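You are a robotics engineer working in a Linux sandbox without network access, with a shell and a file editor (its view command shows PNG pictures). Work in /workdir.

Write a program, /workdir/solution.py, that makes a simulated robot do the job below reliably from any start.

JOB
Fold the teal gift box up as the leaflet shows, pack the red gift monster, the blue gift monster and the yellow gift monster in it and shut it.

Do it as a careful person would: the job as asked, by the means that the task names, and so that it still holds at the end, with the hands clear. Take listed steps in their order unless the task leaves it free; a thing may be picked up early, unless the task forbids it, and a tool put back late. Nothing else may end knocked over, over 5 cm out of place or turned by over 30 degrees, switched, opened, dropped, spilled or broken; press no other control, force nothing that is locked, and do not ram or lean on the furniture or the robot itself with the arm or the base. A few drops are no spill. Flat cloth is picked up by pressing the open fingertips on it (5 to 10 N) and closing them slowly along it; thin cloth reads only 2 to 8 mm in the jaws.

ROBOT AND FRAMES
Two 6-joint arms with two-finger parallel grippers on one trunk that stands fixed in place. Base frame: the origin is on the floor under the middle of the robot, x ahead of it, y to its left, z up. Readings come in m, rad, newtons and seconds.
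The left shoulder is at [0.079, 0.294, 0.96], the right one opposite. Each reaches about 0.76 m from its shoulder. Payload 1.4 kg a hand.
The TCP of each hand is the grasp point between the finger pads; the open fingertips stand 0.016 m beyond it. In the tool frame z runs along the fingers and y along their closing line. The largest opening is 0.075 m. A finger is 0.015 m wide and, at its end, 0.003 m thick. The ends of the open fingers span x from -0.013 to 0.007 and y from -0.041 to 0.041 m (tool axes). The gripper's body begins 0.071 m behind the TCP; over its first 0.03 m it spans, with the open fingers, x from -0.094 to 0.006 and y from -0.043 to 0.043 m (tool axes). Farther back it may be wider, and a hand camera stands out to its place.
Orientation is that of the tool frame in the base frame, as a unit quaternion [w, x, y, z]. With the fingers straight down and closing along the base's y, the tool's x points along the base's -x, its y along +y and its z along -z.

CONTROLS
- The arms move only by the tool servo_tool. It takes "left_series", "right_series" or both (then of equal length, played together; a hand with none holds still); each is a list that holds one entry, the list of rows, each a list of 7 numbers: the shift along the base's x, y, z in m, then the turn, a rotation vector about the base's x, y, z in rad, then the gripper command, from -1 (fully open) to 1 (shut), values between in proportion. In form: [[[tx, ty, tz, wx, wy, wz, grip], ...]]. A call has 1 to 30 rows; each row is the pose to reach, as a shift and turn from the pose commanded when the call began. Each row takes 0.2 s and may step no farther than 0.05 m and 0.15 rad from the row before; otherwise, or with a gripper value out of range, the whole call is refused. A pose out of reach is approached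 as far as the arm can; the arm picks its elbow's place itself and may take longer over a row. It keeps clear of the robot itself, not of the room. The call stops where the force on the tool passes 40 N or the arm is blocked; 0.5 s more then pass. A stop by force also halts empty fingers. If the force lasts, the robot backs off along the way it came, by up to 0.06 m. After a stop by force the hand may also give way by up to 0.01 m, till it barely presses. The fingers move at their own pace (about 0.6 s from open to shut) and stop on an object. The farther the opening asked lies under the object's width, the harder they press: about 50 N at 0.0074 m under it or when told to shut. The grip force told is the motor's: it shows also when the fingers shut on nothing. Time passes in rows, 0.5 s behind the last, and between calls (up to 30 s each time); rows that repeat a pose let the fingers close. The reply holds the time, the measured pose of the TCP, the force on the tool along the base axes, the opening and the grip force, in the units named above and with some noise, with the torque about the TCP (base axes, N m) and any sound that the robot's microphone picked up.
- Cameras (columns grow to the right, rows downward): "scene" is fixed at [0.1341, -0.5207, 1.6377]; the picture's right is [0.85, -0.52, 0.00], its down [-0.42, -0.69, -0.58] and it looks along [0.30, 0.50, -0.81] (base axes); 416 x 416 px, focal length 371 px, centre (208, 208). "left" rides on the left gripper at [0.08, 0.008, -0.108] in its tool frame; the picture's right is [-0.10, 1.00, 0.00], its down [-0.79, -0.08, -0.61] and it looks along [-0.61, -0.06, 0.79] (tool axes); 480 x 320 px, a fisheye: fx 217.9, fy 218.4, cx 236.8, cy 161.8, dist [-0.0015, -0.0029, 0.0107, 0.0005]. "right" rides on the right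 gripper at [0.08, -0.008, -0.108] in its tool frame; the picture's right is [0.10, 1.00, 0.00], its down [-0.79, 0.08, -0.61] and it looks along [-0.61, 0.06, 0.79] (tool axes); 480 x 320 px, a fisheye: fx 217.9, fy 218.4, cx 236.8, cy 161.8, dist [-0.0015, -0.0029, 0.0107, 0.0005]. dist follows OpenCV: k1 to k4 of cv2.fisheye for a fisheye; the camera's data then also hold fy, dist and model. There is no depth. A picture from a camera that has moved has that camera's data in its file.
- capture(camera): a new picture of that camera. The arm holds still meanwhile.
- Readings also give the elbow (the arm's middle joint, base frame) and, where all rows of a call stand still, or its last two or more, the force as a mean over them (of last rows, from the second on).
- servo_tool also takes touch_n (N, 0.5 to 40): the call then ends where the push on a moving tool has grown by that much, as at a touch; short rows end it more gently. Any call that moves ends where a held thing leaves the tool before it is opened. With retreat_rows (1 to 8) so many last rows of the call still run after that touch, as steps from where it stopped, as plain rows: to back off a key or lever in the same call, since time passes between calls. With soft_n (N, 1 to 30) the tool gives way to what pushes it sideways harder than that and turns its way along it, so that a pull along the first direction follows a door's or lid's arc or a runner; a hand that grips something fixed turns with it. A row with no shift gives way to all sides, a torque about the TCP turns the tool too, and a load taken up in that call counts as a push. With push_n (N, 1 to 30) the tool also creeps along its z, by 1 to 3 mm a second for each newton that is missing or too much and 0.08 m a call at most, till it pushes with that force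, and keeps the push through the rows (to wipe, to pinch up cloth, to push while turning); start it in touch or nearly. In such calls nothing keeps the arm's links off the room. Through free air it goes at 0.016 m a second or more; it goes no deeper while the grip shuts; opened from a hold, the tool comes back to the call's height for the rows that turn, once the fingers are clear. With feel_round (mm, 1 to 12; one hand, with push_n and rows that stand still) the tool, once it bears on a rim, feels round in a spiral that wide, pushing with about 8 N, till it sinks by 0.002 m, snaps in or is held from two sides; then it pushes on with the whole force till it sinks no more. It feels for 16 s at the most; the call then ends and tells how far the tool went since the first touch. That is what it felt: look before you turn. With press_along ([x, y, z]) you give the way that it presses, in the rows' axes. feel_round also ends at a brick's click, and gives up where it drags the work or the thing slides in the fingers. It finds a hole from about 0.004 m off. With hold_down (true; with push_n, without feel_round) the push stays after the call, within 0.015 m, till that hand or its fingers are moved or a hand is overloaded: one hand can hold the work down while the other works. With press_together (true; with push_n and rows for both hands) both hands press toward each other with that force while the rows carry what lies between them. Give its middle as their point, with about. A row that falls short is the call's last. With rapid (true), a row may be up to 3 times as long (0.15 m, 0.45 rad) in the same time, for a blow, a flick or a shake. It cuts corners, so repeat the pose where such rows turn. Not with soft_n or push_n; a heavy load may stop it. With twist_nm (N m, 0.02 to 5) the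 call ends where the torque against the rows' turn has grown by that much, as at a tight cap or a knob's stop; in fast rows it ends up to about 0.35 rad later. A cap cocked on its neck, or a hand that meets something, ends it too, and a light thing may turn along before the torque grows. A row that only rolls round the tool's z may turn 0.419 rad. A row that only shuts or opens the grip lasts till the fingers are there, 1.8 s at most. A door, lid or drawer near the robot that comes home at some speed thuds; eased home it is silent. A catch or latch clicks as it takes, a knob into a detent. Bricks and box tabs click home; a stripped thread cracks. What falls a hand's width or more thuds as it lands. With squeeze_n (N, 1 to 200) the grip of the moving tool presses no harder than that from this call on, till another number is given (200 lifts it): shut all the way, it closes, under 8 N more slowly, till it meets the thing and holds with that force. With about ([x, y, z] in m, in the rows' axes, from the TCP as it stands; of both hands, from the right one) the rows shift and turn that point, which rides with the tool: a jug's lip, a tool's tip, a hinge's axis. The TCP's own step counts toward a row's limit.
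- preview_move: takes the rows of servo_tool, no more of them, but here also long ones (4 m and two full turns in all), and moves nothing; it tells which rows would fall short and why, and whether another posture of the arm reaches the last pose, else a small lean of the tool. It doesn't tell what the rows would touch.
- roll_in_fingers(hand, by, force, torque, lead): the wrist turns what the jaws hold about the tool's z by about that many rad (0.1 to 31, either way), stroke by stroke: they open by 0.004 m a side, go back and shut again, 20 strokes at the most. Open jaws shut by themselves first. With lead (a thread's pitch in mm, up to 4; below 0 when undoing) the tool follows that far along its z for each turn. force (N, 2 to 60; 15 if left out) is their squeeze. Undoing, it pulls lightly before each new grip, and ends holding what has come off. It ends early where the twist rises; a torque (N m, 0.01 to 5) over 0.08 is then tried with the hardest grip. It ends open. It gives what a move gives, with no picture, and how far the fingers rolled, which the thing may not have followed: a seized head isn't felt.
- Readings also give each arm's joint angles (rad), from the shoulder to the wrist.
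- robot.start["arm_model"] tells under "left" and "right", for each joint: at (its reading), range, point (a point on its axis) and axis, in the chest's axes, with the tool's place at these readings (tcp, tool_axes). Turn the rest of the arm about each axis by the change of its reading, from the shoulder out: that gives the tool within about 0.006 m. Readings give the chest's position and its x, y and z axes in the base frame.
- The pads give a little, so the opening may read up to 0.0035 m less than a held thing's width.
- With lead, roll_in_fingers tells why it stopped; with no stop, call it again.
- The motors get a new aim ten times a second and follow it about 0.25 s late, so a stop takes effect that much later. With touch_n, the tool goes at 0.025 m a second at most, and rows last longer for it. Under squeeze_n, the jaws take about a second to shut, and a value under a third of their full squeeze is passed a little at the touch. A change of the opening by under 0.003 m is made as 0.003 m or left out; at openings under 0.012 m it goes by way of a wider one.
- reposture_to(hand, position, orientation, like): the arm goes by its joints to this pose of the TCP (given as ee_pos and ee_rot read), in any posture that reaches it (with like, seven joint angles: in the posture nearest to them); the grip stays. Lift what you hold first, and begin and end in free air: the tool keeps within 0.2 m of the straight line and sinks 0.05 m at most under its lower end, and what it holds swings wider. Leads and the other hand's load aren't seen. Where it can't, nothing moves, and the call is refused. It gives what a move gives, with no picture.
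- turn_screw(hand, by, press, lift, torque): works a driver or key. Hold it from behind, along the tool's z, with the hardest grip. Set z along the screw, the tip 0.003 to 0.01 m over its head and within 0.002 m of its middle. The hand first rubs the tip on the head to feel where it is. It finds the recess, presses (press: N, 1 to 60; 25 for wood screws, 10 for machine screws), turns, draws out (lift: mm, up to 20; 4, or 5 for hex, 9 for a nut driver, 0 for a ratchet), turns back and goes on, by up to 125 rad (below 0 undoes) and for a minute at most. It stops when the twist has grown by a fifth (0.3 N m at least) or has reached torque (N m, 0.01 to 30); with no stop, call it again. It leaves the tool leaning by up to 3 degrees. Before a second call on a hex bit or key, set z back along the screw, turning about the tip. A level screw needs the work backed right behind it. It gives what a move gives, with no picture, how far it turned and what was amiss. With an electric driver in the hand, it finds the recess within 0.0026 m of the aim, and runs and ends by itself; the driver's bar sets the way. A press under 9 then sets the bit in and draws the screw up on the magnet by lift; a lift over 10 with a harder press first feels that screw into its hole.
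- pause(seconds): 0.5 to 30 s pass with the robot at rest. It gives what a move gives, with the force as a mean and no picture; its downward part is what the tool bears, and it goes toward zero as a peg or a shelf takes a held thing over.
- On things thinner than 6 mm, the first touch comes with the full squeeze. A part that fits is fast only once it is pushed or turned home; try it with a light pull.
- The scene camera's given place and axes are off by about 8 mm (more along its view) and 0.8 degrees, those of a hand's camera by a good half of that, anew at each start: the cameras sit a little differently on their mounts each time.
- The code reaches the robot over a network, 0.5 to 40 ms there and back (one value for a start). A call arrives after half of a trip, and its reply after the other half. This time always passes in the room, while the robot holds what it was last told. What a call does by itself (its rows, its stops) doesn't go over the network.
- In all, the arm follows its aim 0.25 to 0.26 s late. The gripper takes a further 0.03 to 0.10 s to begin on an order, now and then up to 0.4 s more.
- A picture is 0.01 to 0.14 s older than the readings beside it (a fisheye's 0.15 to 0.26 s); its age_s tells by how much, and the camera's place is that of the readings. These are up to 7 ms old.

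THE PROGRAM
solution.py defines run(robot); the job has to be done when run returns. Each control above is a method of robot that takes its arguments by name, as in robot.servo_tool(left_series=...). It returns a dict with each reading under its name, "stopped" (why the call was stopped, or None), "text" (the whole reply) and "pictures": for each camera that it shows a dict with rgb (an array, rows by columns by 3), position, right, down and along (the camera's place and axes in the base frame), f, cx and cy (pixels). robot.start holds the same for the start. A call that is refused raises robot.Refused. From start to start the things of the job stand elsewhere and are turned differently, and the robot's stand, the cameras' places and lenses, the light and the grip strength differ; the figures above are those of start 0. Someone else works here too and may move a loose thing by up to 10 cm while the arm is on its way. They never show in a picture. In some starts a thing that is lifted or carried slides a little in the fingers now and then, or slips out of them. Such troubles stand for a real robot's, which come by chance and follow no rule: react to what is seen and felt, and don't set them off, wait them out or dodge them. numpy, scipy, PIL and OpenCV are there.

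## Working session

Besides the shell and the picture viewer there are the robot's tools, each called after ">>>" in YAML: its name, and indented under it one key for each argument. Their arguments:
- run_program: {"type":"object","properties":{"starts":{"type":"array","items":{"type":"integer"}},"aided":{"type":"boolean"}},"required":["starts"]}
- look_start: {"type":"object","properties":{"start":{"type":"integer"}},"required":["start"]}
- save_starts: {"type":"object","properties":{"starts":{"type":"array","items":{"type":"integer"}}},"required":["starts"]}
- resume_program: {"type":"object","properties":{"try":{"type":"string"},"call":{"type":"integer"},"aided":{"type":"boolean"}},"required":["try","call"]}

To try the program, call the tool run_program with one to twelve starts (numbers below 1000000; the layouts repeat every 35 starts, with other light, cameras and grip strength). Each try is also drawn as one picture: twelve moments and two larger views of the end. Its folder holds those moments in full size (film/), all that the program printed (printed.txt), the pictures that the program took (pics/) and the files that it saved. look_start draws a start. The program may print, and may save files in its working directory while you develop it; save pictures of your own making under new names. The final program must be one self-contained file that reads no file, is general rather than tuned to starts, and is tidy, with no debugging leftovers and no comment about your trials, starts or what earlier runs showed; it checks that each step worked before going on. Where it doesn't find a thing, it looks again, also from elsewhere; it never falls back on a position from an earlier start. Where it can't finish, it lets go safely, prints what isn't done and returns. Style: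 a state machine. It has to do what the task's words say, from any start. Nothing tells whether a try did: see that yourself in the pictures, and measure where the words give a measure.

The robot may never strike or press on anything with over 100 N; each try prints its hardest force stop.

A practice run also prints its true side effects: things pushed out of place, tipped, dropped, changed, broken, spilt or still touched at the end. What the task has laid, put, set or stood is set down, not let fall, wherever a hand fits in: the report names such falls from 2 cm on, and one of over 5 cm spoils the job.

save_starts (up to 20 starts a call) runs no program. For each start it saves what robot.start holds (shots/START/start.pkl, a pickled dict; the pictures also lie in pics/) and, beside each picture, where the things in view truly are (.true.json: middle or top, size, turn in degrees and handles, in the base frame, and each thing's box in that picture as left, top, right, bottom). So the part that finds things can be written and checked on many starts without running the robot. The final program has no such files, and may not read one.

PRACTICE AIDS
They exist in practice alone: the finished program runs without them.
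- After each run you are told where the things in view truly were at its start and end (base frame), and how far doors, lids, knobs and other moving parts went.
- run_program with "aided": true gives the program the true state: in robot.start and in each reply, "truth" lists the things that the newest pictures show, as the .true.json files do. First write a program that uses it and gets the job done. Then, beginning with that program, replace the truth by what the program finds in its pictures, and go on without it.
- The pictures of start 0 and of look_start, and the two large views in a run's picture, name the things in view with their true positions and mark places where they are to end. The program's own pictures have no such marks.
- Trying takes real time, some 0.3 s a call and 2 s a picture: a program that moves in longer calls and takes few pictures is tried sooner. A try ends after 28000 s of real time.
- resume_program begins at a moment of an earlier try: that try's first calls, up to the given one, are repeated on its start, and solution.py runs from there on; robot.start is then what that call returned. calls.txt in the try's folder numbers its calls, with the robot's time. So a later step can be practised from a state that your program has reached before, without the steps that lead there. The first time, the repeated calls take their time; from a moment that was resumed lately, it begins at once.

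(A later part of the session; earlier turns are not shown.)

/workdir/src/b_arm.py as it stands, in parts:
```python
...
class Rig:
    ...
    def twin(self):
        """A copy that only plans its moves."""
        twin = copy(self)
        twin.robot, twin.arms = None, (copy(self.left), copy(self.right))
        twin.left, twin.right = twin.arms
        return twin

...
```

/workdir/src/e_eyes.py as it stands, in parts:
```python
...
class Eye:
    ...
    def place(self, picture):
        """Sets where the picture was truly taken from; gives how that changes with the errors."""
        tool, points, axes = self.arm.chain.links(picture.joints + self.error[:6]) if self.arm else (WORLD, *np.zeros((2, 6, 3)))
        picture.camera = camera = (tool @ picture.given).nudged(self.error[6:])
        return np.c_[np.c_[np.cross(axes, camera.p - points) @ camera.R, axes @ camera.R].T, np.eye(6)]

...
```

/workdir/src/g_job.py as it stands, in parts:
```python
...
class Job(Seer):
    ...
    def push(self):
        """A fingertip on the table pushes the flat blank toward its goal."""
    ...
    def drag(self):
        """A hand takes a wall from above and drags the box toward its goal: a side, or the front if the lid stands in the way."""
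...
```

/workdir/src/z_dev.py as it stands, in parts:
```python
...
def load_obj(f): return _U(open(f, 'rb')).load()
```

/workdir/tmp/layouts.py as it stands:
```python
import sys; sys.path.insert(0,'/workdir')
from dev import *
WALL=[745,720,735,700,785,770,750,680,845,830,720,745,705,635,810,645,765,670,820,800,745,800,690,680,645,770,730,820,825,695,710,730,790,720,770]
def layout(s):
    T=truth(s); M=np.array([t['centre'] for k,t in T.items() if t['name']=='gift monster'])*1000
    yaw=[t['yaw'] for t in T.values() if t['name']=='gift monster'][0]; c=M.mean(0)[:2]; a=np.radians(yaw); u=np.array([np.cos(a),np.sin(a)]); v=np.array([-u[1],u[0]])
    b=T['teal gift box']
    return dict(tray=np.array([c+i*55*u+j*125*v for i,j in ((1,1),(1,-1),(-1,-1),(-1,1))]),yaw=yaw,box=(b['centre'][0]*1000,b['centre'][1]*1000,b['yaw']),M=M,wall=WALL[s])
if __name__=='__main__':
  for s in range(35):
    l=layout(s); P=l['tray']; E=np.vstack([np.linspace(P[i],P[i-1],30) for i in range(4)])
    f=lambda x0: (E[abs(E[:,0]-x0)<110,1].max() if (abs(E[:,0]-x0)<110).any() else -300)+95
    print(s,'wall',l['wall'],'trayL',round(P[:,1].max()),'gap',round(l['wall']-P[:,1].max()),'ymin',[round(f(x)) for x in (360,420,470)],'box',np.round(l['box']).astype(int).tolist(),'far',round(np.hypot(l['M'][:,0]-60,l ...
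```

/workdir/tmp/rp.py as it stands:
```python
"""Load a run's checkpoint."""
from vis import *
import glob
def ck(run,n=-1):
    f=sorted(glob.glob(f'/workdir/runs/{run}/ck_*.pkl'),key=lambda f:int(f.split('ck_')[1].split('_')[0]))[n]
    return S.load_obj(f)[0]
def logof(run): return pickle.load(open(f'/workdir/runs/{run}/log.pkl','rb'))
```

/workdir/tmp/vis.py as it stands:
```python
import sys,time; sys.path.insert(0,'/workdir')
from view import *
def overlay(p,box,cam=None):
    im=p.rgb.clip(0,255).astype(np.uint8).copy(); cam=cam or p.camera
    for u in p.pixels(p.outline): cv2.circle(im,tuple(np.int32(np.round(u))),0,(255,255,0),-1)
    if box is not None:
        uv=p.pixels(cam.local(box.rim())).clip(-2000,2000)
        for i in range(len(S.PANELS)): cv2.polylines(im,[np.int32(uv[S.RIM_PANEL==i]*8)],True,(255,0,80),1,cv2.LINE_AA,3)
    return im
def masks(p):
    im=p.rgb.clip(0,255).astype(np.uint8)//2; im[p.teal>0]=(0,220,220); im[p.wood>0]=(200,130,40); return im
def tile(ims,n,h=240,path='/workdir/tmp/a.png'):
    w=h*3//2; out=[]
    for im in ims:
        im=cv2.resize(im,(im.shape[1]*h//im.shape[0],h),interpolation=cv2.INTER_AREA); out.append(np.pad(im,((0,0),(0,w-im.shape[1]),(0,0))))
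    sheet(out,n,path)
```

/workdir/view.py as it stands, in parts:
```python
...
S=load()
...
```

```bash
cd /workdir; cat dry.py | head -40; cat > tmp/g1.py <<'EOF'
from rp import *
from collections import Counter
f=sorted(glob.glob('/workdir/runs/104_start137/ck_120_*.pkl'))[0]
job=S.load_obj(f)[0]; job.balked=Counter()
for n in 0,1,2,3,4:
    job.balked['push',]=n
    t=job.twin(); t.push(); print(n,t.hoped.place.round(),job.goal)
f=sorted(glob.glob('/workdir/runs/104_start123/ck_347_*.pkl'))[0]
job=S.load_obj(f)[0]; job.balked=Counter()
for n in 0,2,3,4:
    job.balked['drag',]=n
    t=job.twin(); t.drag(); print(n,t.hoped.place.round(),job.goal)
EOF
cd tmp; python3 g1.py
```

```text
"""Dry run of the whole machine: ideal arms, every step works."""
import sys,os,io,contextlib,pickle; sys.path[:0]=['/workdir','/workdir/tmp']
from view import *
from layouts import layout
from scipy.spatial import cKDTree
from functools import lru_cache
def skin(P,d=9):
    h=ConvexHull(P); out=[]
    for a,b,c in P[h.simplices]:
        n=int(max(S.norm(a-b),S.norm(a-c),S.norm(b-c))/d)+1
        out+=[a+(b-a)*i/n+(c-a)*j/n for i in range(n+1) for j in range(n+1-i)]
    out=np.array(out); return out[np.unique(np.round(out/6),axis=0,return_index=True)[1]]
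@lru_cache(None)
def hand_pts(g): return np.vstack([skin(p) for p in hand_parts(g)])
def flat(poly):
    p=np.array(poly,np.float32); G=np.stack(np.meshgrid(*[np.linspace(a,b,int((b-a)/6)+2) for a,b in zip(p.min(0),p.max(0))]),-1).reshape(-1,2)
    G=G[[cv2.pointPolygonTest(p,(float(x),float(y)),True)>-0.5 for x,y in G]]; return np.c_[G,np.full(len(G),1.5)]
FL={n:flat(p[3]) for n,p in S.PANELS.items()}
EDGE={0:335,7:325,9:155,15:180,23:240,26:110,33:240,6:250,17:250,27:250}
FOOT=pickle.load(open("/workdir/tmp/foot.pkl","rb")) if os.path.exists("/workdir/tmp/foot.pkl") else {}
class Fake:
    Refused=Exception
    def __init__(s,n): s.start=start(n); s.frames=[]; s.rows=0; s.near={}
    def capture(s,**k): return {}
    def state(s): return ''
def table_of(n):
    l=layout(n); T=S.Table.__new__(S.Table); T.tray=np.r_[l['tray'].mean(0),l['yaw']+90]; T.edge=EDGE.get(n,min(190,S.Box(*l['box']).rim()[:,0].min()-5)); T.foot=FOOT.get(n,np.array([T.edge+560]*2)); T.wall=l['tray'][:,1].max()+770
    return T
def dry(n,first=None,box=None,setup=None,until=None,check=True,jitter=(0,0,0)):
    f=Fake(n); job=S.Job(f); l=layout(n); f.job=job; job.box=job.hoped=box or S.Box(*l['box']); job.table=table_of(n); job.left.room=job.table.wall-110
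    job.sightings=[] if first else [[job.box]]; f.transit=False; f.state='start'; job.clicks=2; f.M=l['M'].copy(); f.log=[]
    def near(k,d):
        if d<f.near.get(k,(1e9,))[0]: f.near[k]=(round(d),f.state,f.frames[-1][0] if f.frames else '')
    def send(rows):
        for a,p in rows[-1].items(): a.sent_q=p[0]; a.sent=a.chain.pose(p[0]); a.q=a.goal.copy(); a.before=a.q; a.opening=max(a.gap,2)
        f.rows+=len(rows)+2.5; job.reply=f.start|dict(stopped=None,right_finger_force=12); return len(rows)
    def rep(tag,*a,**k): f.frames.append((tag,[(a.pose(),a.gap) for a in job.arms],job.box,[a.chain.links(a.q)[1][[1,2,3,4,5]] for a in job.arms],f.state))
    def plans(paths,old=job.plans):
        st=old(paths)
        if not check: return st
0 [413. 215. -70.] [413 220 -73]
1 [413. 215. -70.] [413 220 -73]
2 [416. 244. -80.] [413 220 -73]
3 [394. 213. -75.] [413 220 -73]
4 [371. 226. -76.] [413 220 -73]
0 [325. 160. -80.] [325 160 -80]
2 [325. 160. -80.] [325 160 -80]
3 [325. 160. -80.] [325 160 -80]
4 [309. 154. -79.] [325 160 -80]
```

>>> run_program:
  starts: [137,113,114,115,116,118,119,121,122,125,126,127]
  aided: true

```text
start 137: the program ran to its end; ended at 816 s after 491 calls; force stops 0; side effects: none; picture: runs/105_start137/film.png
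truly, at the start (base frame, m): teal gift box middle [0.437, 0.214, 0.741], turned 10.0 degrees; gift monster middle [0.258, -0.001, 0.76], turned -164.0 degrees; teal gift box inside top [0.437, 0.216, 0.743], turned 10.0 degrees; gift monster middle [0.281, -0.079, 0.759], turned -164.0 degrees; gift monster middle [0.304, -0.156, 0.76], turned -164.0 degrees; gift tray middle [0.281, -0.078, 0.745], turned -164.0 degrees; teal gift box left front ear middle [0.343, 0.096, 0.741], turned to -0.0 degrees (shut 90.0, open 0.0); teal gift box left side middle [0.325, 0.195, 0.741], turned to 0.0 degrees (shut 90.0, open 0.0); teal gift box left back ear middle [0.309, 0.292, 0.741], turned to 0.0 degrees (shut 90.0, open 0.0); teal gift box inner wall middle [0.464, 0.063, 0.741], turned to -0.0 degrees (shut 90.0, open 0.0); teal gift box wall top middle [0.459, 0.09, 0.741], turned to -0.0 degrees (shut 90.0, open 0.0); teal gift box front wall middle [0.454, 0.117, 0.741], turned to -0.0 degrees (shut 90.0, open 0.0); teal gift box back wall middle [0.42, 0.312, 0.741], turned to -0.0 degrees (shut 90.0, open 0.0); teal gift box left lid wing middle [0.302, 0.389, 0.741], turned to 0.0 degrees (shut 90.0, open 0.0); teal gift box lid middle [0.404, 0.404, 0.741], turned to 0.0 degrees (shut 90.0, open 0.0); teal gift box right side middle [0.549, 0.234, 0.741], turned to 0.0 degrees (shut 90.0, open 0.0)
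truly, at the end (base frame, m): teal gift box wall top middle [0.446, -0.013, 0.791], turned to 83.7 degrees (shut 90.0, open 0.0); teal gift box front wall middle [0.446, -0.016, 0.766], turned to 89.5 degrees (shut 90.0, open 0.0); teal gift box inner wall middle [0.446, -0.009, 0.767], turned to 95.6 degrees (shut 90.0, open 0.0); teal gift box back wall middle [0.446, 0.133, 0.766], turned to 87.6 degrees (shut 90.0, open 0.0); teal gift box lid middle [0.446, 0.065, 0.787], turned to 95.1 degrees (shut 90.0, open 0.0); teal gift box left side middle [0.357, 0.059, 0.766], turned to 89.7 degrees (shut 90.0, open 0.0); teal gift box left lid wing middle [0.363, 0.063, 0.768], turned to 93.8 degrees (shut 90.0, open 0.0); gift tray middle [0.281, -0.078, 0.745], turned -164.0 degrees; teal gift box right side middle [0.535, 0.058, 0.766], turned to 90.0 degrees (shut 90.0, open 0.0); orange jumper middle [0.613, -0.387, 0.769], its own corners (two of the hem, then the upper outer ends) [[0.719, -0.394, 0.744], [0.515, -0.458, 0.743], [0.559, -0.398, 0.743], [0.61, -0.336, 0.743]], the middle of its top edge [0.644, -0.442, 0.741], 17% lying open; gift box leaflet middle [0.826, 0.217, 0.873], turned -85.0 degrees
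truly, parts that move: teal gift box left front ear turns from 90 (shut) to 0 (open) degrees: -0 at the start, -78.9 to 172 on the way, 89.6 at the end; teal gift box left side turns from 90 (shut) to 0 (open) degrees: 0 at the start, 0 to 161.4 on the way, 89.7 at the end; teal gift box left back ear turns from 90 (shut) to 0 (open) degrees: 0 at the start, -78.9 to 172.1 on the way, 89.4 at the end; teal gift box inner wall turns from 90 (shut) to 0 (open) degrees: -0 at the start, -0 to 107.9 on the way, 95.6 at the end; teal gift box wall top turns from 90 (shut) to 0 (open) degrees: -0 at the start, -0 to 97.2 on the way, 83.7 at the end; teal gift box front wall turns from 90 (shut) to 0 (open) degrees: -0 at the start, -0 to 90.6 on the way, 89.5 at the end; teal gift box back wall turns from 90 (shut) to 0 (open) degrees: -0 at the start, -1.8 to 90.5 on the way, 87.6 at the end; teal gift box left lid wing turns from 90 (shut) to 0 (open) degrees: 0 at the start, 0 to 172 on the way, 93.8 at the end

start 113: the program ran to its end; ended at 719 s after 463 calls; force stops 0; side effects: none; picture: runs/105_start113/film.png
truly, at the start (base frame, m): teal gift box middle [0.476, 0.222, 0.741], turned -35.0 degrees; gift monster middle [0.55, -0.143, 0.76], turned 78.0 degrees; teal gift box inside top [0.477, 0.223, 0.743], turned -35.0 degrees; gift monster middle [0.471, -0.126, 0.759], turned 78.0 degrees; gift monster middle [0.393, -0.109, 0.76], turned 78.0 degrees; gift tray middle [0.472, -0.126, 0.745], turned 78.0 degrees; teal gift box left front ear middle [0.326, 0.204, 0.741], turned to -0.0 degrees (shut 90.0, open 0.0); teal gift box inner wall middle [0.389, 0.095, 0.741], turned to -0.0 degrees (shut 90.0, open 0.0);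 teal gift box wall top middle [0.405, 0.117, 0.741], turned to -0.0 degrees (shut 90.0, open 0.0); teal gift box front wall middle [0.42, 0.14, 0.741], turned to -0.0 degrees (shut 90.0, open 0.0); teal gift box left side middle [0.383, 0.286, 0.741], turned to 0.0 degrees (shut 90.0, open 0.0); teal gift box right front ear middle [0.513, 0.075, 0.741], turned to -0.0 degrees (shut 90.0, open 0.0); teal gift box right side middle [0.57, 0.157, 0.741], turned to 0.0 degrees (shut 90.0, open 0.0); teal gift box left back ear middle [0.439, 0.367, 0.741], turned to 0.0 degrees (shut 90.0, open 0.0); teal gift box back wall middle [0.532, 0.303, 0.741], turned to -0.0 degrees (shut 90.0, open 0.0); orange jumper middle [0.663, -0.387, 0.769], its own corners (two of the hem, then the upper outer ends) [[0.769, -0.394, 0.744], [0.565, -0.458, 0.743], [0.609, -0.398, 0.743], [0.66, -0.336, 0.743]], the middle of its top edge [0.694, -0.442, 0.741], 17% lying open
truly, at the end (base frame, m): teal gift box wall top middle [0.395, -0.016, 0.791], turned to 83.2 degrees (shut 90.0, open 0.0); teal gift box front wall middle [0.395, -0.019, 0.766], turned to 89.5 degrees (shut 90.0, open 0.0); teal gift box inner wall middle [0.396, -0.012, 0.767], turned to 95.9 degrees (shut 90.0, open 0.0); teal gift box back wall middle [0.417, 0.129, 0.766], turned to 87.6 degrees (shut 90.0, open 0.0); teal gift box lid middle [0.407, 0.062, 0.787], turned to 94.9 degrees (shut 90.0, open 0.0); teal gift box left lid wing middle [0.324, 0.072, 0.769], turned to 94.0 degrees (shut 90.0, open 0.0); teal gift box left side middle [0.318, 0.068, 0.766], turned to 89.7 degrees (shut 90.0, open 0.0); gift tray middle [0.472, -0.126, 0.745], turned 78.0 degrees; teal gift box right side middle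 [0.494, 0.041, 0.766], turned to 90.3 degrees (shut 90.0, open 0.0)
truly, parts that move: teal gift box left front ear turns from 90 (shut) to 0 (open) degrees: -0 at the start, -78.9 to 172 on the way, 89.9 at the end; teal gift box inner wall turns from 90 (shut) to 0 (open) degrees: -0 at the start, -0 to 110.5 on the way, 95.9 at the end; teal gift box wall top turns from 90 (shut) to 0 (open) degrees: -0 at the start, -0 to 98.6 on the way, 83.2 at the end; teal gift box front wall turns from 90 (shut) to 0 (open) degrees: -0 at the start, -0 to 90.7 on the way, 89.5 at the end; teal gift box left side turns from 90 (shut) to 0 (open) degrees: 0 at the start, -2.8 to 161.4 on the way, 89.7 at the end; teal gift box right front ear turns from 90 (shut) to 0 (open) degrees: -0 at the start, -74.8 to 172 on the way, 89.6 at the end; teal gift box right side turns from 90 (shut) to 0 (open) degrees: 0 at the start, -0.1 to 159.8 on the way, 90.3 at the end; teal gift box left back ear turns from 90 (shut) to 0 (open) degrees: 0 at the start, -78.9 to 172.1 on the way, 89.4 at the end

start 114: the program ran to its end; ended at 676 s after 428 calls; force stops 0; side effects: none; picture: runs/105_start114/film.png
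truly, at the start (base frame, m): teal gift box middle [0.388, 0.173, 0.741], turned -97.0 degrees; gift monster middle [0.296, -0.203, 0.76], turned 25.0 degrees; teal gift box inside top [0.39, 0.173, 0.743], turned -97.0 degrees; gift monster middle [0.261, -0.13, 0.759], turned 25.0 degrees; gift monster middle [0.226, -0.058, 0.76], turned 25.0 degrees; teal gift box front wall middle [0.29, 0.185, 0.741], turned to -0.0 degrees (shut 90.0, open 0.0); teal gift box wall top middle [0.262, 0.188, 0.741], turned to -0.0 degrees (shut 90.0, open 0.0); teal gift box left side middle [0.402, 0.286, 0.741], turned to 0.0 degrees (shut 90.0, open 0.0); teal gift box left front ear middle [0.302, 0.297, 0.741], turned to -0.0 degrees (shut 90.0, open 0.0); teal gift box inner wall middle [0.235, 0.191, 0.741], turned to 0.0 degrees (shut 90.0, open 0.0); teal gift box right side middle [0.375, 0.06, 0.741], turned to 0.0 degrees (shut 90.0, open 0.0); teal gift box back wall middle [0.486, 0.161, 0.741], turned to -0.0 degrees (shut 90.0, open 0.0); teal gift box right front ear middle [0.275, 0.072, 0.741], turned to -0.0 degrees (shut 90.0, open 0.0); teal gift box left back ear middle [0.499, 0.274, 0.741], turned to 0.0 degrees (shut 90.0, open 0.0); gift tray middle [0.261, -0.13, 0.745], turned 25.0 degrees; teal gift box right back ear middle [0.472, 0.048, 0.741], turned to 0.0 degrees (shut 90.0, open 0.0)
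truly, at the end (base frame, m): teal gift box wall top middle [0.429, -0.015, 0.791], turned to 84.2 degrees (shut 90.0, open 0.0); teal gift box front wall middle [0.429, -0.018, 0.766], turned to 89.4 degrees (shut 90.0, open 0.0); teal gift box inner wall middle [0.429, -0.011, 0.767], turned to 95.0 degrees (shut 90.0, open 0.0); teal gift box back wall middle [0.432, 0.131, 0.766], turned to 87.6 degrees (shut 90.0, open 0.0); teal gift box lid middle [0.43, 0.063, 0.787], turned to 94.9 degrees (shut 90.0, open 0.0); teal gift box left side middle [0.341, 0.058, 0.766], turned to 89.8 degrees (shut 90.0, open 0.0); teal gift box left lid wing middle [0.347, 0.063, 0.769], turned to 94.2 degrees (shut 90.0, open 0.0); gift tray middle [0.261, -0.13, 0.745], turned 25.0 degrees; teal gift box right side middle [0.519, 0.054, 0.766], turned to 91.1 degrees (shut 90.0, open 0.0); gift box leaflet middle [0.805, 0.181, 0.873], turned -87.0 degrees; orange jumper middle [0.563, -0.437, 0.769], its own corners (two of the hem, then the upper outer ends) [[0.669, -0.444, 0.744], [0.465, -0.508, 0.743], [0.509, -0.448, 0.743], [0.56, -0.386, 0.743]], the middle of its top edge [0.594, -0.492, 0.741], 17% lying open
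truly, parts that move: teal gift box front wall turns from 90 (shut) to 0 (open) degrees: -0 at the start, -0 to 90.7 on the way, 89.4 at the end; teal gift box wall top turns from 90 (shut) to 0 (open) degrees: -0 at the start, -0 to 98.1 on the way, 84.2 at the end; teal gift box left side turns from 90 (shut) to 0 (open) degrees: 0 at the start, 0 to 161.3 on the way, 89.8 at the end; teal gift box left front ear turns from 90 (shut) to 0 (open) degrees: -0 at the start, -78.8 to 172 on the way, 89.6 at the end; teal gift box inner wall turns from 90 (shut) to 0 (open) degrees: 0 at the start, 0 to 111.7 on the way, 95 at the end; teal gift box right side turns from 90 (shut) to 0 (open) degrees: 0 at the start, -0.1 to 160.8 on the way, 91.1 at the end; teal gift box back wall turns from 90 (shut) to 0 (open) degrees: -0 at the start, -1.8 to 90.5 on the way, 87.6 at the end; teal gift box right front ear turns from 90 (shut) to 0 (open) degrees: -0 at the start, -78 to 172 on the way, 89.6 at the end

start 115: the program ran to its end; ended at 672 s after 430 calls; force stops 0; side effects: none; picture: runs/105_start115/film.png
truly, at the start (base frame, m): teal gift box middle [0.414, 0.123, 0.741], turned -71.0 degrees; gift monster middle [0.399, -0.228, 0.76], turned -77.0 degrees; teal gift box inside top [0.415, 0.123, 0.743], turned -71.0 degrees; gift monster middle [0.479, -0.21, 0.759], turned -77.0 degrees; gift monster middle [0.556, -0.192, 0.76], turned -77.0 degrees; teal gift box inner wall middle [0.268, 0.072, 0.741], turned to 0.0 degrees (shut 90.0, open 0.0); teal gift box wall top middle [0.294, 0.081, 0.741], turned to -0.0 degrees (shut 90.0, open 0.0); teal gift box front wall middle [0.32, 0.09, 0.741], turned to -0.0 degrees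 (shut 90.0, open 0.0); teal gift box left front ear middle [0.282, 0.197, 0.741], turned to -0.0 degrees (shut 90.0, open 0.0); teal gift box right front ear middle [0.357, -0.017, 0.741], turned to -0.0 degrees (shut 90.0, open 0.0); gift tray middle [0.478, -0.21, 0.745], turned -77.0 degrees; teal gift box left side middle [0.376, 0.23, 0.741], turned to 0.0 degrees (shut 90.0, open 0.0); teal gift box right side middle [0.451, 0.015, 0.741], turned to 0.0 degrees (shut 90.0, open 0.0); teal gift box back wall middle [0.507, 0.155, 0.741], turned to -0.0 degrees (shut 90.0, open 0.0); teal gift box left back ear middle [0.469, 0.262, 0.741], turned to 0.0 degrees (shut 90.0, open 0.0); teal gift box right back ear middle [0.544, 0.048, 0.741], turned to 0.0 degrees (shut 90.0, open 0.0)
truly, at the end (base frame, m): teal gift box middle [0.4, 0.057, 0.741], turned -12.0 degrees; teal gift box wall top middle [0.385, -0.013, 0.791], turned to 82.1 degrees (shut 90.0, open 0.0); teal gift box front wall middle [0.385, -0.016, 0.766], turned to 89.5 degrees (shut 90.0, open 0.0); teal gift box inner wall middle [0.386, -0.009, 0.767], turned to 97.2 degrees (shut 90.0, open 0.0); teal gift box back wall middle [0.415, 0.13, 0.766], turned to 87.6 degrees (shut 90.0, open 0.0); teal gift box lid middle [0.401, 0.063, 0.787], turned to 95.1 degrees (shut 90.0, open 0.0); teal gift box left lid wing middle [0.319, 0.078, 0.768], turned to 94.3 degrees (shut 90.0, open 0.0); teal gift box left side middle [0.313, 0.075, 0.766], turned to 91.2 degrees (shut 90.0, open 0.0); teal gift box right side middle [0.487, 0.038, 0.766], turned to 90.1 degrees (shut 90.0, open 0.0); gift tray middle [0.478, -0.21, 0.745], turned -77.0 degrees
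truly, parts that move: teal gift box inner wall turns from 90 (shut) to 0 (open) degrees: 0 at the start, 0 to 110.2 on the way, 97.2 at the end; teal gift box wall top turns from 90 (shut) to 0 (open) degrees: -0 at the start, -0 to 98.4 on the way, 82.1 at the end; teal gift box front wall turns from 90 (shut) to 0 (open) degrees: -0 at the start, -0 to 90.7 on the way, 89.5 at the end; teal gift box left front ear turns from 90 (shut) to 0 (open) degrees: -0 at the start, -78.9 to 172 on the way, 89.6 at the end; teal gift box right front ear turns from 90 (shut) to 0 (open) degrees: -0 at the start, -75.3 to 172 on the way, 89.6 at the end; teal gift box left side turns from 90 (shut) to 0 (open) degrees: 0 at the start, -2.8 to 161.4 on the way, 91.2 at the end; teal gift box right side turns from 90 (shut) to 0 (open) degrees: 0 at the start, -0.1 to 160 on the way, 90.1 at the end; teal gift box back wall turns from 90 (shut) to 0 (open) degrees: -0 at the start, -1.9 to 90.5 on the way, 87.6 at the end

start 116: the program ran to its end; ended at 650 s after 413 calls; force stops 0; side effects: none; picture: runs/105_start116/film.png
truly, at the start (base frame, m): teal gift box middle [0.39, 0.139, 0.741], turned -80.0 degrees; gift monster middle [0.472, -0.268, 0.76], turned 26.0 degrees; teal gift box inside top [0.392, 0.139, 0.743], turned -80.0 degrees; gift monster middle [0.436, -0.195, 0.759], turned 26.0 degrees; gift monster middle [0.4, -0.124, 0.76], turned 26.0 degrees; teal gift box front wall middle [0.293, 0.121, 0.741], turned to -0.0 degrees (shut 90.0, open 0.0); teal gift box wall top middle [0.266, 0.116, 0.741], turned to -0.0 degrees (shut 90.0, open 0.0); teal gift box inner wall middle [0.239, 0.111, 0.741], turned to -0.0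 degrees (shut 90.0, open 0.0); teal gift box left front ear middle [0.272, 0.233, 0.741], turned to -0.0 degrees (shut 90.0, open 0.0); teal gift box right front ear middle [0.312, 0.009, 0.741], turned to -0.0 degrees (shut 90.0, open 0.0); teal gift box left side middle [0.37, 0.251, 0.741], turned to 0.0 degrees (shut 90.0, open 0.0); teal gift box right side middle [0.411, 0.027, 0.741], turned to 0.0 degrees (shut 90.0, open 0.0); gift tray middle [0.436, -0.196, 0.745], turned 26.0 degrees; teal gift box back wall middle [0.487, 0.157, 0.741], turned to -0.0 degrees (shut 90.0, open 0.0); teal gift box left back ear middle [0.467, 0.268, 0.741], turned to 0.0 degrees (shut 90.0, open 0.0); teal gift box right back ear middle [0.507, 0.045, 0.741], turned to 0.0 degrees (shut 90.0, open 0.0)
truly, at the end (base frame, m): teal gift box wall top middle [0.401, -0.004, 0.791], turned to 86.7 degrees (shut 90.0, open 0.0); teal gift box front wall middle [0.401, -0.007, 0.766], turned to 89.4 degrees (shut 90.0, open 0.0); teal gift box inner wall middle [0.402, 0.0, 0.767], turned to 92.5 degrees (shut 90.0, open 0.0); teal gift box back wall middle [0.426, 0.14, 0.766], turned to 87.6 degrees (shut 90.0, open 0.0); teal gift box lid middle [0.415, 0.073, 0.787], turned to 95.1 degrees (shut 90.0, open 0.0); teal gift box left lid wing middle [0.333, 0.085, 0.769], turned to 94.6 degrees (shut 90.0, open 0.0); teal gift box left side middle [0.326, 0.082, 0.766], turned to 91.1 degrees (shut 90.0, open 0.0); gift tray middle [0.436, -0.196, 0.745], turned 26.0 degrees; teal gift box right side middle [0.501, 0.051, 0.766], turned to 91.0 degrees (shut 90.0, open 0.0)
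truly, parts that move: teal gift box front wall turns from 90 (shut) to 0 (open) degrees: -0 at the start, -0 to 90.6 on the way, 89.4 at the end; teal gift box wall top turns from 90 (shut) to 0 (open) degrees: -0 at the start, -0 to 98.3 on the way, 86.7 at the end; teal gift box inner wall turns from 90 (shut) to 0 (open) degrees: -0 at the start, -0 to 109.5 on the way, 92.5 at the end; teal gift box left front ear turns from 90 (shut) to 0 (open) degrees: -0 at the start, -78.8 to 172 on the way, 89.6 at the end; teal gift box right front ear turns from 90 (shut) to 0 (open) degrees: -0 at the start, -77 to 172 on the way, 89.6 at the end; teal gift box left side turns from 90 (shut) to 0 (open) degrees: 0 at the start, -2.9 to 161.2 on the way, 91.1 at the end; teal gift box right side turns from 90 (shut) to 0 (open) degrees: 0 at the start, -0.1 to 160.4 on the way, 91 at the end; teal gift box back wall turns from 90 (shut) to 0 (open) degrees: -0 at the start, -1.8 to 90.5 on the way, 87.6 at the end

start 118: the program ran to its end; ended at 671 s after 425 calls; force stops 0; side effects: none; picture: runs/105_start118/film.png
truly, at the start (base frame, m): teal gift box middle [0.441, 0.059, 0.741], turned -70.0 degrees; gift monster middle [0.573, -0.158, 0.76], turned -166.0 degrees; teal gift box inside top [0.442, 0.059, 0.743], turned -70.0 degrees; gift monster middle [0.593, -0.237, 0.759], turned -166.0 degrees; gift monster middle [0.613, -0.314, 0.76], turned -166.0 degrees; teal gift box inner wall middle [0.296, 0.005, 0.741], turned to -0.0 degrees (shut 90.0, open 0.0); teal gift box wall top middle [0.322, 0.015, 0.741], turned to -0.0 degrees (shut 90.0, open 0.0); teal gift box left front ear middle [0.308, 0.131, 0.741],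 turned to -0.0 degrees (shut 90.0, open 0.0); teal gift box front wall middle [0.348, 0.025, 0.741], turned to -0.0 degrees (shut 90.0, open 0.0); teal gift box left side middle [0.401, 0.165, 0.741], turned to 0.0 degrees (shut 90.0, open 0.0); teal gift box right front ear middle [0.386, -0.082, 0.741], turned to -0.0 degrees (shut 90.0, open 0.0); teal gift box right side middle [0.48, -0.048, 0.741], turned to 0.0 degrees (shut 90.0, open 0.0); gift tray middle [0.593, -0.236, 0.745], turned -166.0 degrees; teal gift box left back ear middle [0.494, 0.199, 0.741], turned to 0.0 degrees (shut 90.0, open 0.0); teal gift box back wall middle [0.533, 0.093, 0.741], turned to -0.0 degrees (shut 90.0, open 0.0); teal gift box right back ear middle [0.572, -0.014, 0.741], turned to 0.0 degrees (shut 90.0, open 0.0)
truly, at the end (base frame, m): teal gift box wall top middle [0.413, -0.027, 0.791], turned to 84.2 degrees (shut 90.0, open 0.0); teal gift box front wall middle [0.413, -0.03, 0.766], turned to 89.5 degrees (shut 90.0, open 0.0); teal gift box inner wall middle [0.413, -0.023, 0.767], turned to 95.2 degrees (shut 90.0, open 0.0); teal gift box back wall middle [0.42, 0.119, 0.766], turned to 87.6 degrees (shut 90.0, open 0.0); teal gift box lid middle [0.417, 0.051, 0.787], turned to 95.1 degrees (shut 90.0, open 0.0); teal gift box left side middle [0.328, 0.048, 0.766], turned to 89.8 degrees (shut 90.0, open 0.0); teal gift box left lid wing middle [0.334, 0.053, 0.768], turned to 93.9 degrees (shut 90.0, open 0.0); teal gift box right side middle [0.505, 0.04, 0.766], turned to 91.3 degrees (shut 90.0, open 0.0); gift tray middle [0.593, -0.236, 0.745], turned -166.0 degrees
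truly, parts that move: teal gift box inner wall turns from 90 (shut) to 0 (open) degrees: -0 at the start, -0 to 109.6 on the way, 95.2 at the end; teal gift box wall top turns from 90 (shut) to 0 (open) degrees: -0 at the start, -0 to 97.4 on the way, 84.2 at the end; teal gift box left front ear turns from 90 (shut) to 0 (open) degrees: -0 at the start, -78.2 to 172 on the way, 89.6 at the end; teal gift box front wall turns from 90 (shut) to 0 (open) degrees: -0 at the start, -0 to 90.6 on the way, 89.5 at the end; teal gift box left side turns from 90 (shut) to 0 (open) degrees: 0 at the start, -2.9 to 160.9 on the way, 89.8 at the end; teal gift box right front ear turns from 90 (shut) to 0 (open) degrees: -0 at the start, -76.5 to 172 on the way, 89.6 at the end; teal gift box right side turns from 90 (shut) to 0 (open) degrees: 0 at the start, -0.1 to 160.3 on the way, 91.3 at the end; teal gift box left back ear turns from 90 (shut) to 0 (open) degrees: 0 at the start, -78.2 to 172 on the way, 89.4 at the end

start 119: the program ran to its end; ended at 678 s after 422 calls; force stops 0; side effects: none; picture: runs/105_start119/film.png
truly, at the start (base frame, m): teal gift box middle [0.435, 0.276, 0.741], turned -85.0 degrees; gift monster middle [0.485, -0.117, 0.76], turned 103.0 degrees; teal gift box inside top [0.437, 0.276, 0.743], turned -85.0 degrees; gift monster middle [0.406, -0.136, 0.759], turned 104.0 degrees; gift monster middle [0.329, -0.155, 0.76], turned 104.0 degrees; teal gift box right front ear middle [0.345, 0.155, 0.741], turned to -0.0 degrees (shut 90.0, open 0.0); teal gift box inner wall middle [0.282, 0.264, 0.741], turned to -0.0 degrees (shut 90.0, open 0.0); teal gift box wall top middle [0.309, 0.266, 0.741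], turned to -0.0 degrees (shut 90.0, open 0.0); teal gift box front wall middle [0.337, 0.268, 0.741], turned to -0.0 degrees (shut 90.0, open 0.0); teal gift box right side middle [0.444, 0.163, 0.741], turned to 0.0 degrees (shut 90.0, open 0.0); teal gift box left front ear middle [0.327, 0.381, 0.741], turned to -0.0 degrees (shut 90.0, open 0.0); teal gift box right back ear middle [0.542, 0.171, 0.741], turned to 0.0 degrees (shut 90.0, open 0.0); orange jumper middle [0.663, -0.387, 0.769], its own corners (two of the hem, then the upper outer ends) [[0.769, -0.394, 0.744], [0.565, -0.457, 0.743], [0.609, -0.398, 0.743], [0.66, -0.336, 0.743]], the middle of its top edge [0.694, -0.441, 0.741], 17% lying open; teal gift box left side middle [0.426, 0.39, 0.741], turned to 0.0 degrees (shut 90.0, open 0.0); teal gift box back wall middle [0.534, 0.284, 0.741], turned to -0.0 degrees (shut 90.0, open 0.0); gift tray middle [0.407, -0.136, 0.745], turned 104.0 degrees
truly, at the end (base frame, m): teal gift box wall top middle [0.422, 0.012, 0.791], turned to 85.7 degrees (shut 90.0, open 0.0); teal gift box front wall middle [0.422, 0.008, 0.766], turned to 89.4 degrees (shut 90.0, open 0.0); teal gift box inner wall middle [0.422, 0.016, 0.767], turned to 93.4 degrees (shut 90.0, open 0.0); teal gift box back wall middle [0.415, 0.158, 0.766], turned to 87.6 degrees (shut 90.0, open 0.0); teal gift box lid middle [0.418, 0.09, 0.787], turned to 95.1 degrees (shut 90.0, open 0.0); gift tray middle [0.407, -0.136, 0.745], turned 104.0 degrees; teal gift box left side middle [0.33, 0.079, 0.766], turned to 90.2 degrees (shut 90.0, open 0.0); teal gift box left lid wing middle [0.335, 0.084, 0.769], turned to 94.5 degrees (shut 90.0, open 0.0); teal gift box right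 side middle [0.507, 0.087, 0.766], turned to 90.3 degrees (shut 90.0, open 0.0)
truly, parts that move: teal gift box right front ear turns from 90 (shut) to 0 (open) degrees: -0 at the start, -75.1 to 172 on the way, 89.6 at the end; teal gift box inner wall turns from 90 (shut) to 0 (open) degrees: -0 at the start, -0 to 110.2 on the way, 93.4 at the end; teal gift box wall top turns from 90 (shut) to 0 (open) degrees: -0 at the start, -0 to 98.2 on the way, 85.7 at the end; teal gift box front wall turns from 90 (shut) to 0 (open) degrees: -0 at the start, -0 to 90.6 on the way, 89.4 at the end; teal gift box right side turns from 90 (shut) to 0 (open) degrees: 0 at the start, -0.1 to 159.9 on the way, 90.3 at the end; teal gift box left front ear turns from 90 (shut) to 0 (open) degrees: -0 at the start, -78.8 to 172 on the way, 89.6 at the end; teal gift box right back ear turns from 90 (shut) to 0 (open) degrees: 0 at the start, -75.1 to 172.1 on the way, 89.5 at the end; teal gift box left side turns from 90 (shut) to 0 (open) degrees: 0 at the start, -2.8 to 161 on the way, 90.2 at the end

start 121: the program ran to its end; ended at 713 s after 456 calls; force stops 0; side effects: none; picture: runs/105_start121/film.png
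truly, at the start (base frame, m): teal gift box middle [0.355, 0.197, 0.741], turned -159.0 degrees; gift monster middle [0.262, -0.147, 0.76], turned -105.0 degrees; teal gift box inside top [0.356, 0.196, 0.743], turned -159.0 degrees; gift monster middle [0.341, -0.168, 0.759], turned -105.0 degrees; gift monster middle [0.418, -0.189, 0.76], turned -105.0 degrees; gift tray middle [0.34, -0.168, 0.745], turned -105.0 degrees; teal gift box lid flap middle [0.456, -0.065, 0.741], turned to 0.0 degrees (shut 90.0, open 0.0); teal gift box right side middle [0.249, 0.157, 0.741], turned to 0.0 degrees (shut 90.0, open 0.0); teal gift box right back ear middle [0.284, 0.065, 0.741], turned to 0.0 degrees (shut 90.0, open 0.0); teal gift box right lid wing middle [0.329, -0.022, 0.741], turned to 0.0 degrees (shut 90.0, open 0.0); teal gift box back wall middle [0.391, 0.105, 0.741], turned to -0.0 degrees (shut 90.0, open 0.0); teal gift box lid middle [0.424, 0.018, 0.741], turned to 0.0 degrees (shut 90.0, open 0.0); teal gift box right front ear middle [0.214, 0.25, 0.741], turned to -0.0 degrees (shut 90.0, open 0.0); teal gift box front wall middle [0.32, 0.29, 0.741], turned to -0.0 degrees (shut 90.0, open 0.0); teal gift box wall top middle [0.31, 0.316, 0.741], turned to -0.0 degrees (shut 90.0, open 0.0); teal gift box left side middle [0.462, 0.238, 0.741], turned to 0.0 degrees (shut 90.0, open 0.0)
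truly, at the end (base frame, m): teal gift box wall top middle [0.434, -0.017, 0.791], turned to 85.2 degrees (shut 90.0, open 0.0); teal gift box front wall middle [0.434, -0.021, 0.766], turned to 89.4 degrees (shut 90.0, open 0.0); teal gift box inner wall middle [0.434, -0.013, 0.767], turned to 94.0 degrees (shut 90.0, open 0.0); teal gift box back wall middle [0.44, 0.129, 0.766], turned to 87.6 degrees (shut 90.0, open 0.0); teal gift box lid middle [0.437, 0.061, 0.787], turned to 95.1 degrees (shut 90.0, open 0.0); gift tray middle [0.34, -0.168, 0.745], turned -105.0 degrees; teal gift box left side middle [0.348, 0.058, 0.766], turned to 89.8 degrees (shut 90.0, open 0.0); teal gift box left lid wing middle [0.354, 0.062, 0.768], turned to 94.0 degrees (shut 90.0, open 0.0); teal gift box right side middle [0.526, 0.05, 0.766], turned to 90.3 degrees (shut 90.0, open 0.0); gift box leaflet middle [0.829, 0.253, 0.873], turned -80.0 degrees; orange jumper middle [0.613, -0.437, 0.769], its own corners (two of the hem, then the upper outer ends) [[0.719, -0.444, 0.744], [0.515, -0.508, 0.743], [0.559, -0.448, 0.743], [0.61, -0.386, 0.743]], the middle of its top edge [0.644, -0.492, 0.741], 17% lying open
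truly, parts that move: teal gift box lid flap turns from 90 (shut) to 0 (open) degrees: 0 at the start, 0 to 119.8 on the way, 84.5 at the end; teal gift box right side turns from 90 (shut) to 0 (open) degrees: 0 at the start, -0.1 to 160.3 on the way, 90.3 at the end; teal gift box right back ear turns from 90 (shut) to 0 (open) degrees: 0 at the start, -76.3 to 172 on the way, 89.5 at the end; teal gift box right lid wing turns from 90 (shut) to 0 (open) degrees: 0 at the start, 0 to 172 on the way, 93.8 at the end; teal gift box back wall turns from 90 (shut) to 0 (open) degrees: -0 at the start, -1.9 to 90.5 on the way, 87.6 at the end; teal gift box lid turns from 90 (shut) to 0 (open) degrees: 0 at the start, -1.4 to 95.1 on the way, 95.1 at the end; teal gift box right front ear turns from 90 (shut) to 0 (open) degrees: -0 at the start, -76.4 to 172 on the way, 89.6 at the end; teal gift box front wall turns from 90 (shut) to 0 (open) degrees: -0 at the start, -0 to 90.6 on the way, 89.4 at the end

start 122: the program ran to its end; ended at 676 s after 429 calls; force stops 0; side effects: none; picture: runs/105_start122/film.png
truly, at the start (base frame, m): teal gift box middle [0.428, 0.101, 0.741], turned -87.0 degrees; gift monster middle [0.471, -0.133, 0.76], turned -122.0 degrees; teal gift box inside top [0.43, 0.101, 0.743], turned -87.0 degrees; gift monster middle [0.54, -0.176, 0.759], turned -122.0 degrees; gift monster middle [0.608, -0.218, 0.76], turned -122.0 degrees; teal gift box front wall middle [0.33, 0.095, 0.741], turned to -0.0 degrees (shut 90.0, open 0.0); teal gift box wall top middle [0.302, 0.094, 0.741], turned to -0.0 degrees (shut 90.0, open 0.0); teal gift box inner wall middle [0.275, 0.092, 0.741], turned to -0.0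 degrees (shut 90.0, open 0.0); teal gift box left front ear middle [0.322, 0.208, 0.741], turned to -0.0 degrees (shut 90.0, open 0.0); teal gift box right front ear middle [0.335, -0.018, 0.741], turned to -0.0 degrees (shut 90.0, open 0.0); teal gift box left side middle [0.422, 0.214, 0.741], turned to 0.0 degrees (shut 90.0, open 0.0); teal gift box right side middle [0.435, -0.013, 0.741], turned to 0.0 degrees (shut 90.0, open 0.0); gift tray middle [0.539, -0.176, 0.745], turned -122.0 degrees; teal gift box back wall middle [0.527, 0.107, 0.741], turned to -0.0 degrees (shut 90.0, open 0.0); teal gift box left back ear middle [0.52, 0.22, 0.741], turned to 0.0 degrees (shut 90.0, open 0.0); teal gift box right back ear middle [0.533, -0.007, 0.741], turned to 0.0 degrees (shut 90.0, open 0.0)
truly, at the end (base frame, m): teal gift box wall top middle [0.421, -0.019, 0.791], turned to 84.5 degrees (shut 90.0, open 0.0); teal gift box front wall middle [0.421, -0.022, 0.766], turned to 89.4 degrees (shut 90.0, open 0.0); teal gift box inner wall middle [0.421, -0.015, 0.767], turned to 94.6 degrees (shut 90.0, open 0.0); teal gift box back wall middle [0.425, 0.128, 0.766], turned to 87.6 degrees (shut 90.0, open 0.0); teal gift box lid middle [0.423, 0.059, 0.787], turned to 95.1 degrees (shut 90.0, open 0.0); teal gift box left side middle [0.335, 0.055, 0.766], turned to 90.5 degrees (shut 90.0, open 0.0); teal gift box left lid wing middle [0.34, 0.06, 0.769], turned to 94.4 degrees (shut 90.0, open 0.0); teal gift box right side middle [0.512, 0.05, 0.766], turned to 90.4 degrees (shut 90.0, open 0.0); gift tray middle [0.539, -0.176, 0.745], turned -122.0 degrees
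truly, parts that move: teal gift box front wall turns from 90 (shut) to 0 (open) degrees: -0 at the start, -0 to 90.7 on the way, 89.4 at the end; teal gift box wall top turns from 90 (shut) to 0 (open) degrees: -0 at the start, -0 to 98 on the way, 84.5 at the end; teal gift box inner wall turns from 90 (shut) to 0 (open) degrees: -0 at the start, -0 to 109.5 on the way, 94.6 at the end; teal gift box left front ear turns from 90 (shut) to 0 (open) degrees: -0 at the start, -78.9 to 172 on the way, 89.6 at the end; teal gift box right front ear turns from 90 (shut) to 0 (open) degrees: -0 at the start, -77.6 to 172 on the way, 89.6 at the end; teal gift box left side turns from 90 (shut) to 0 (open) degrees: 0 at the start, -2.9 to 161.2 on the way, 90.5 at the end; teal gift box right side turns from 90 (shut) to 0 (open) degrees: 0 at the start, -0.1 to 160.7 on the way, 90.4 at the end; teal gift box back wall turns from 90 (shut) to 0 (open) degrees: -0 at the start, -1.8 to 90.5 on the way, 87.6 at the end

start 125: the program ran to its end; ended at 764 s after 499 calls; force stops 3, the hardest at 40 N; side effects: none; picture: runs/105_start125/film.png
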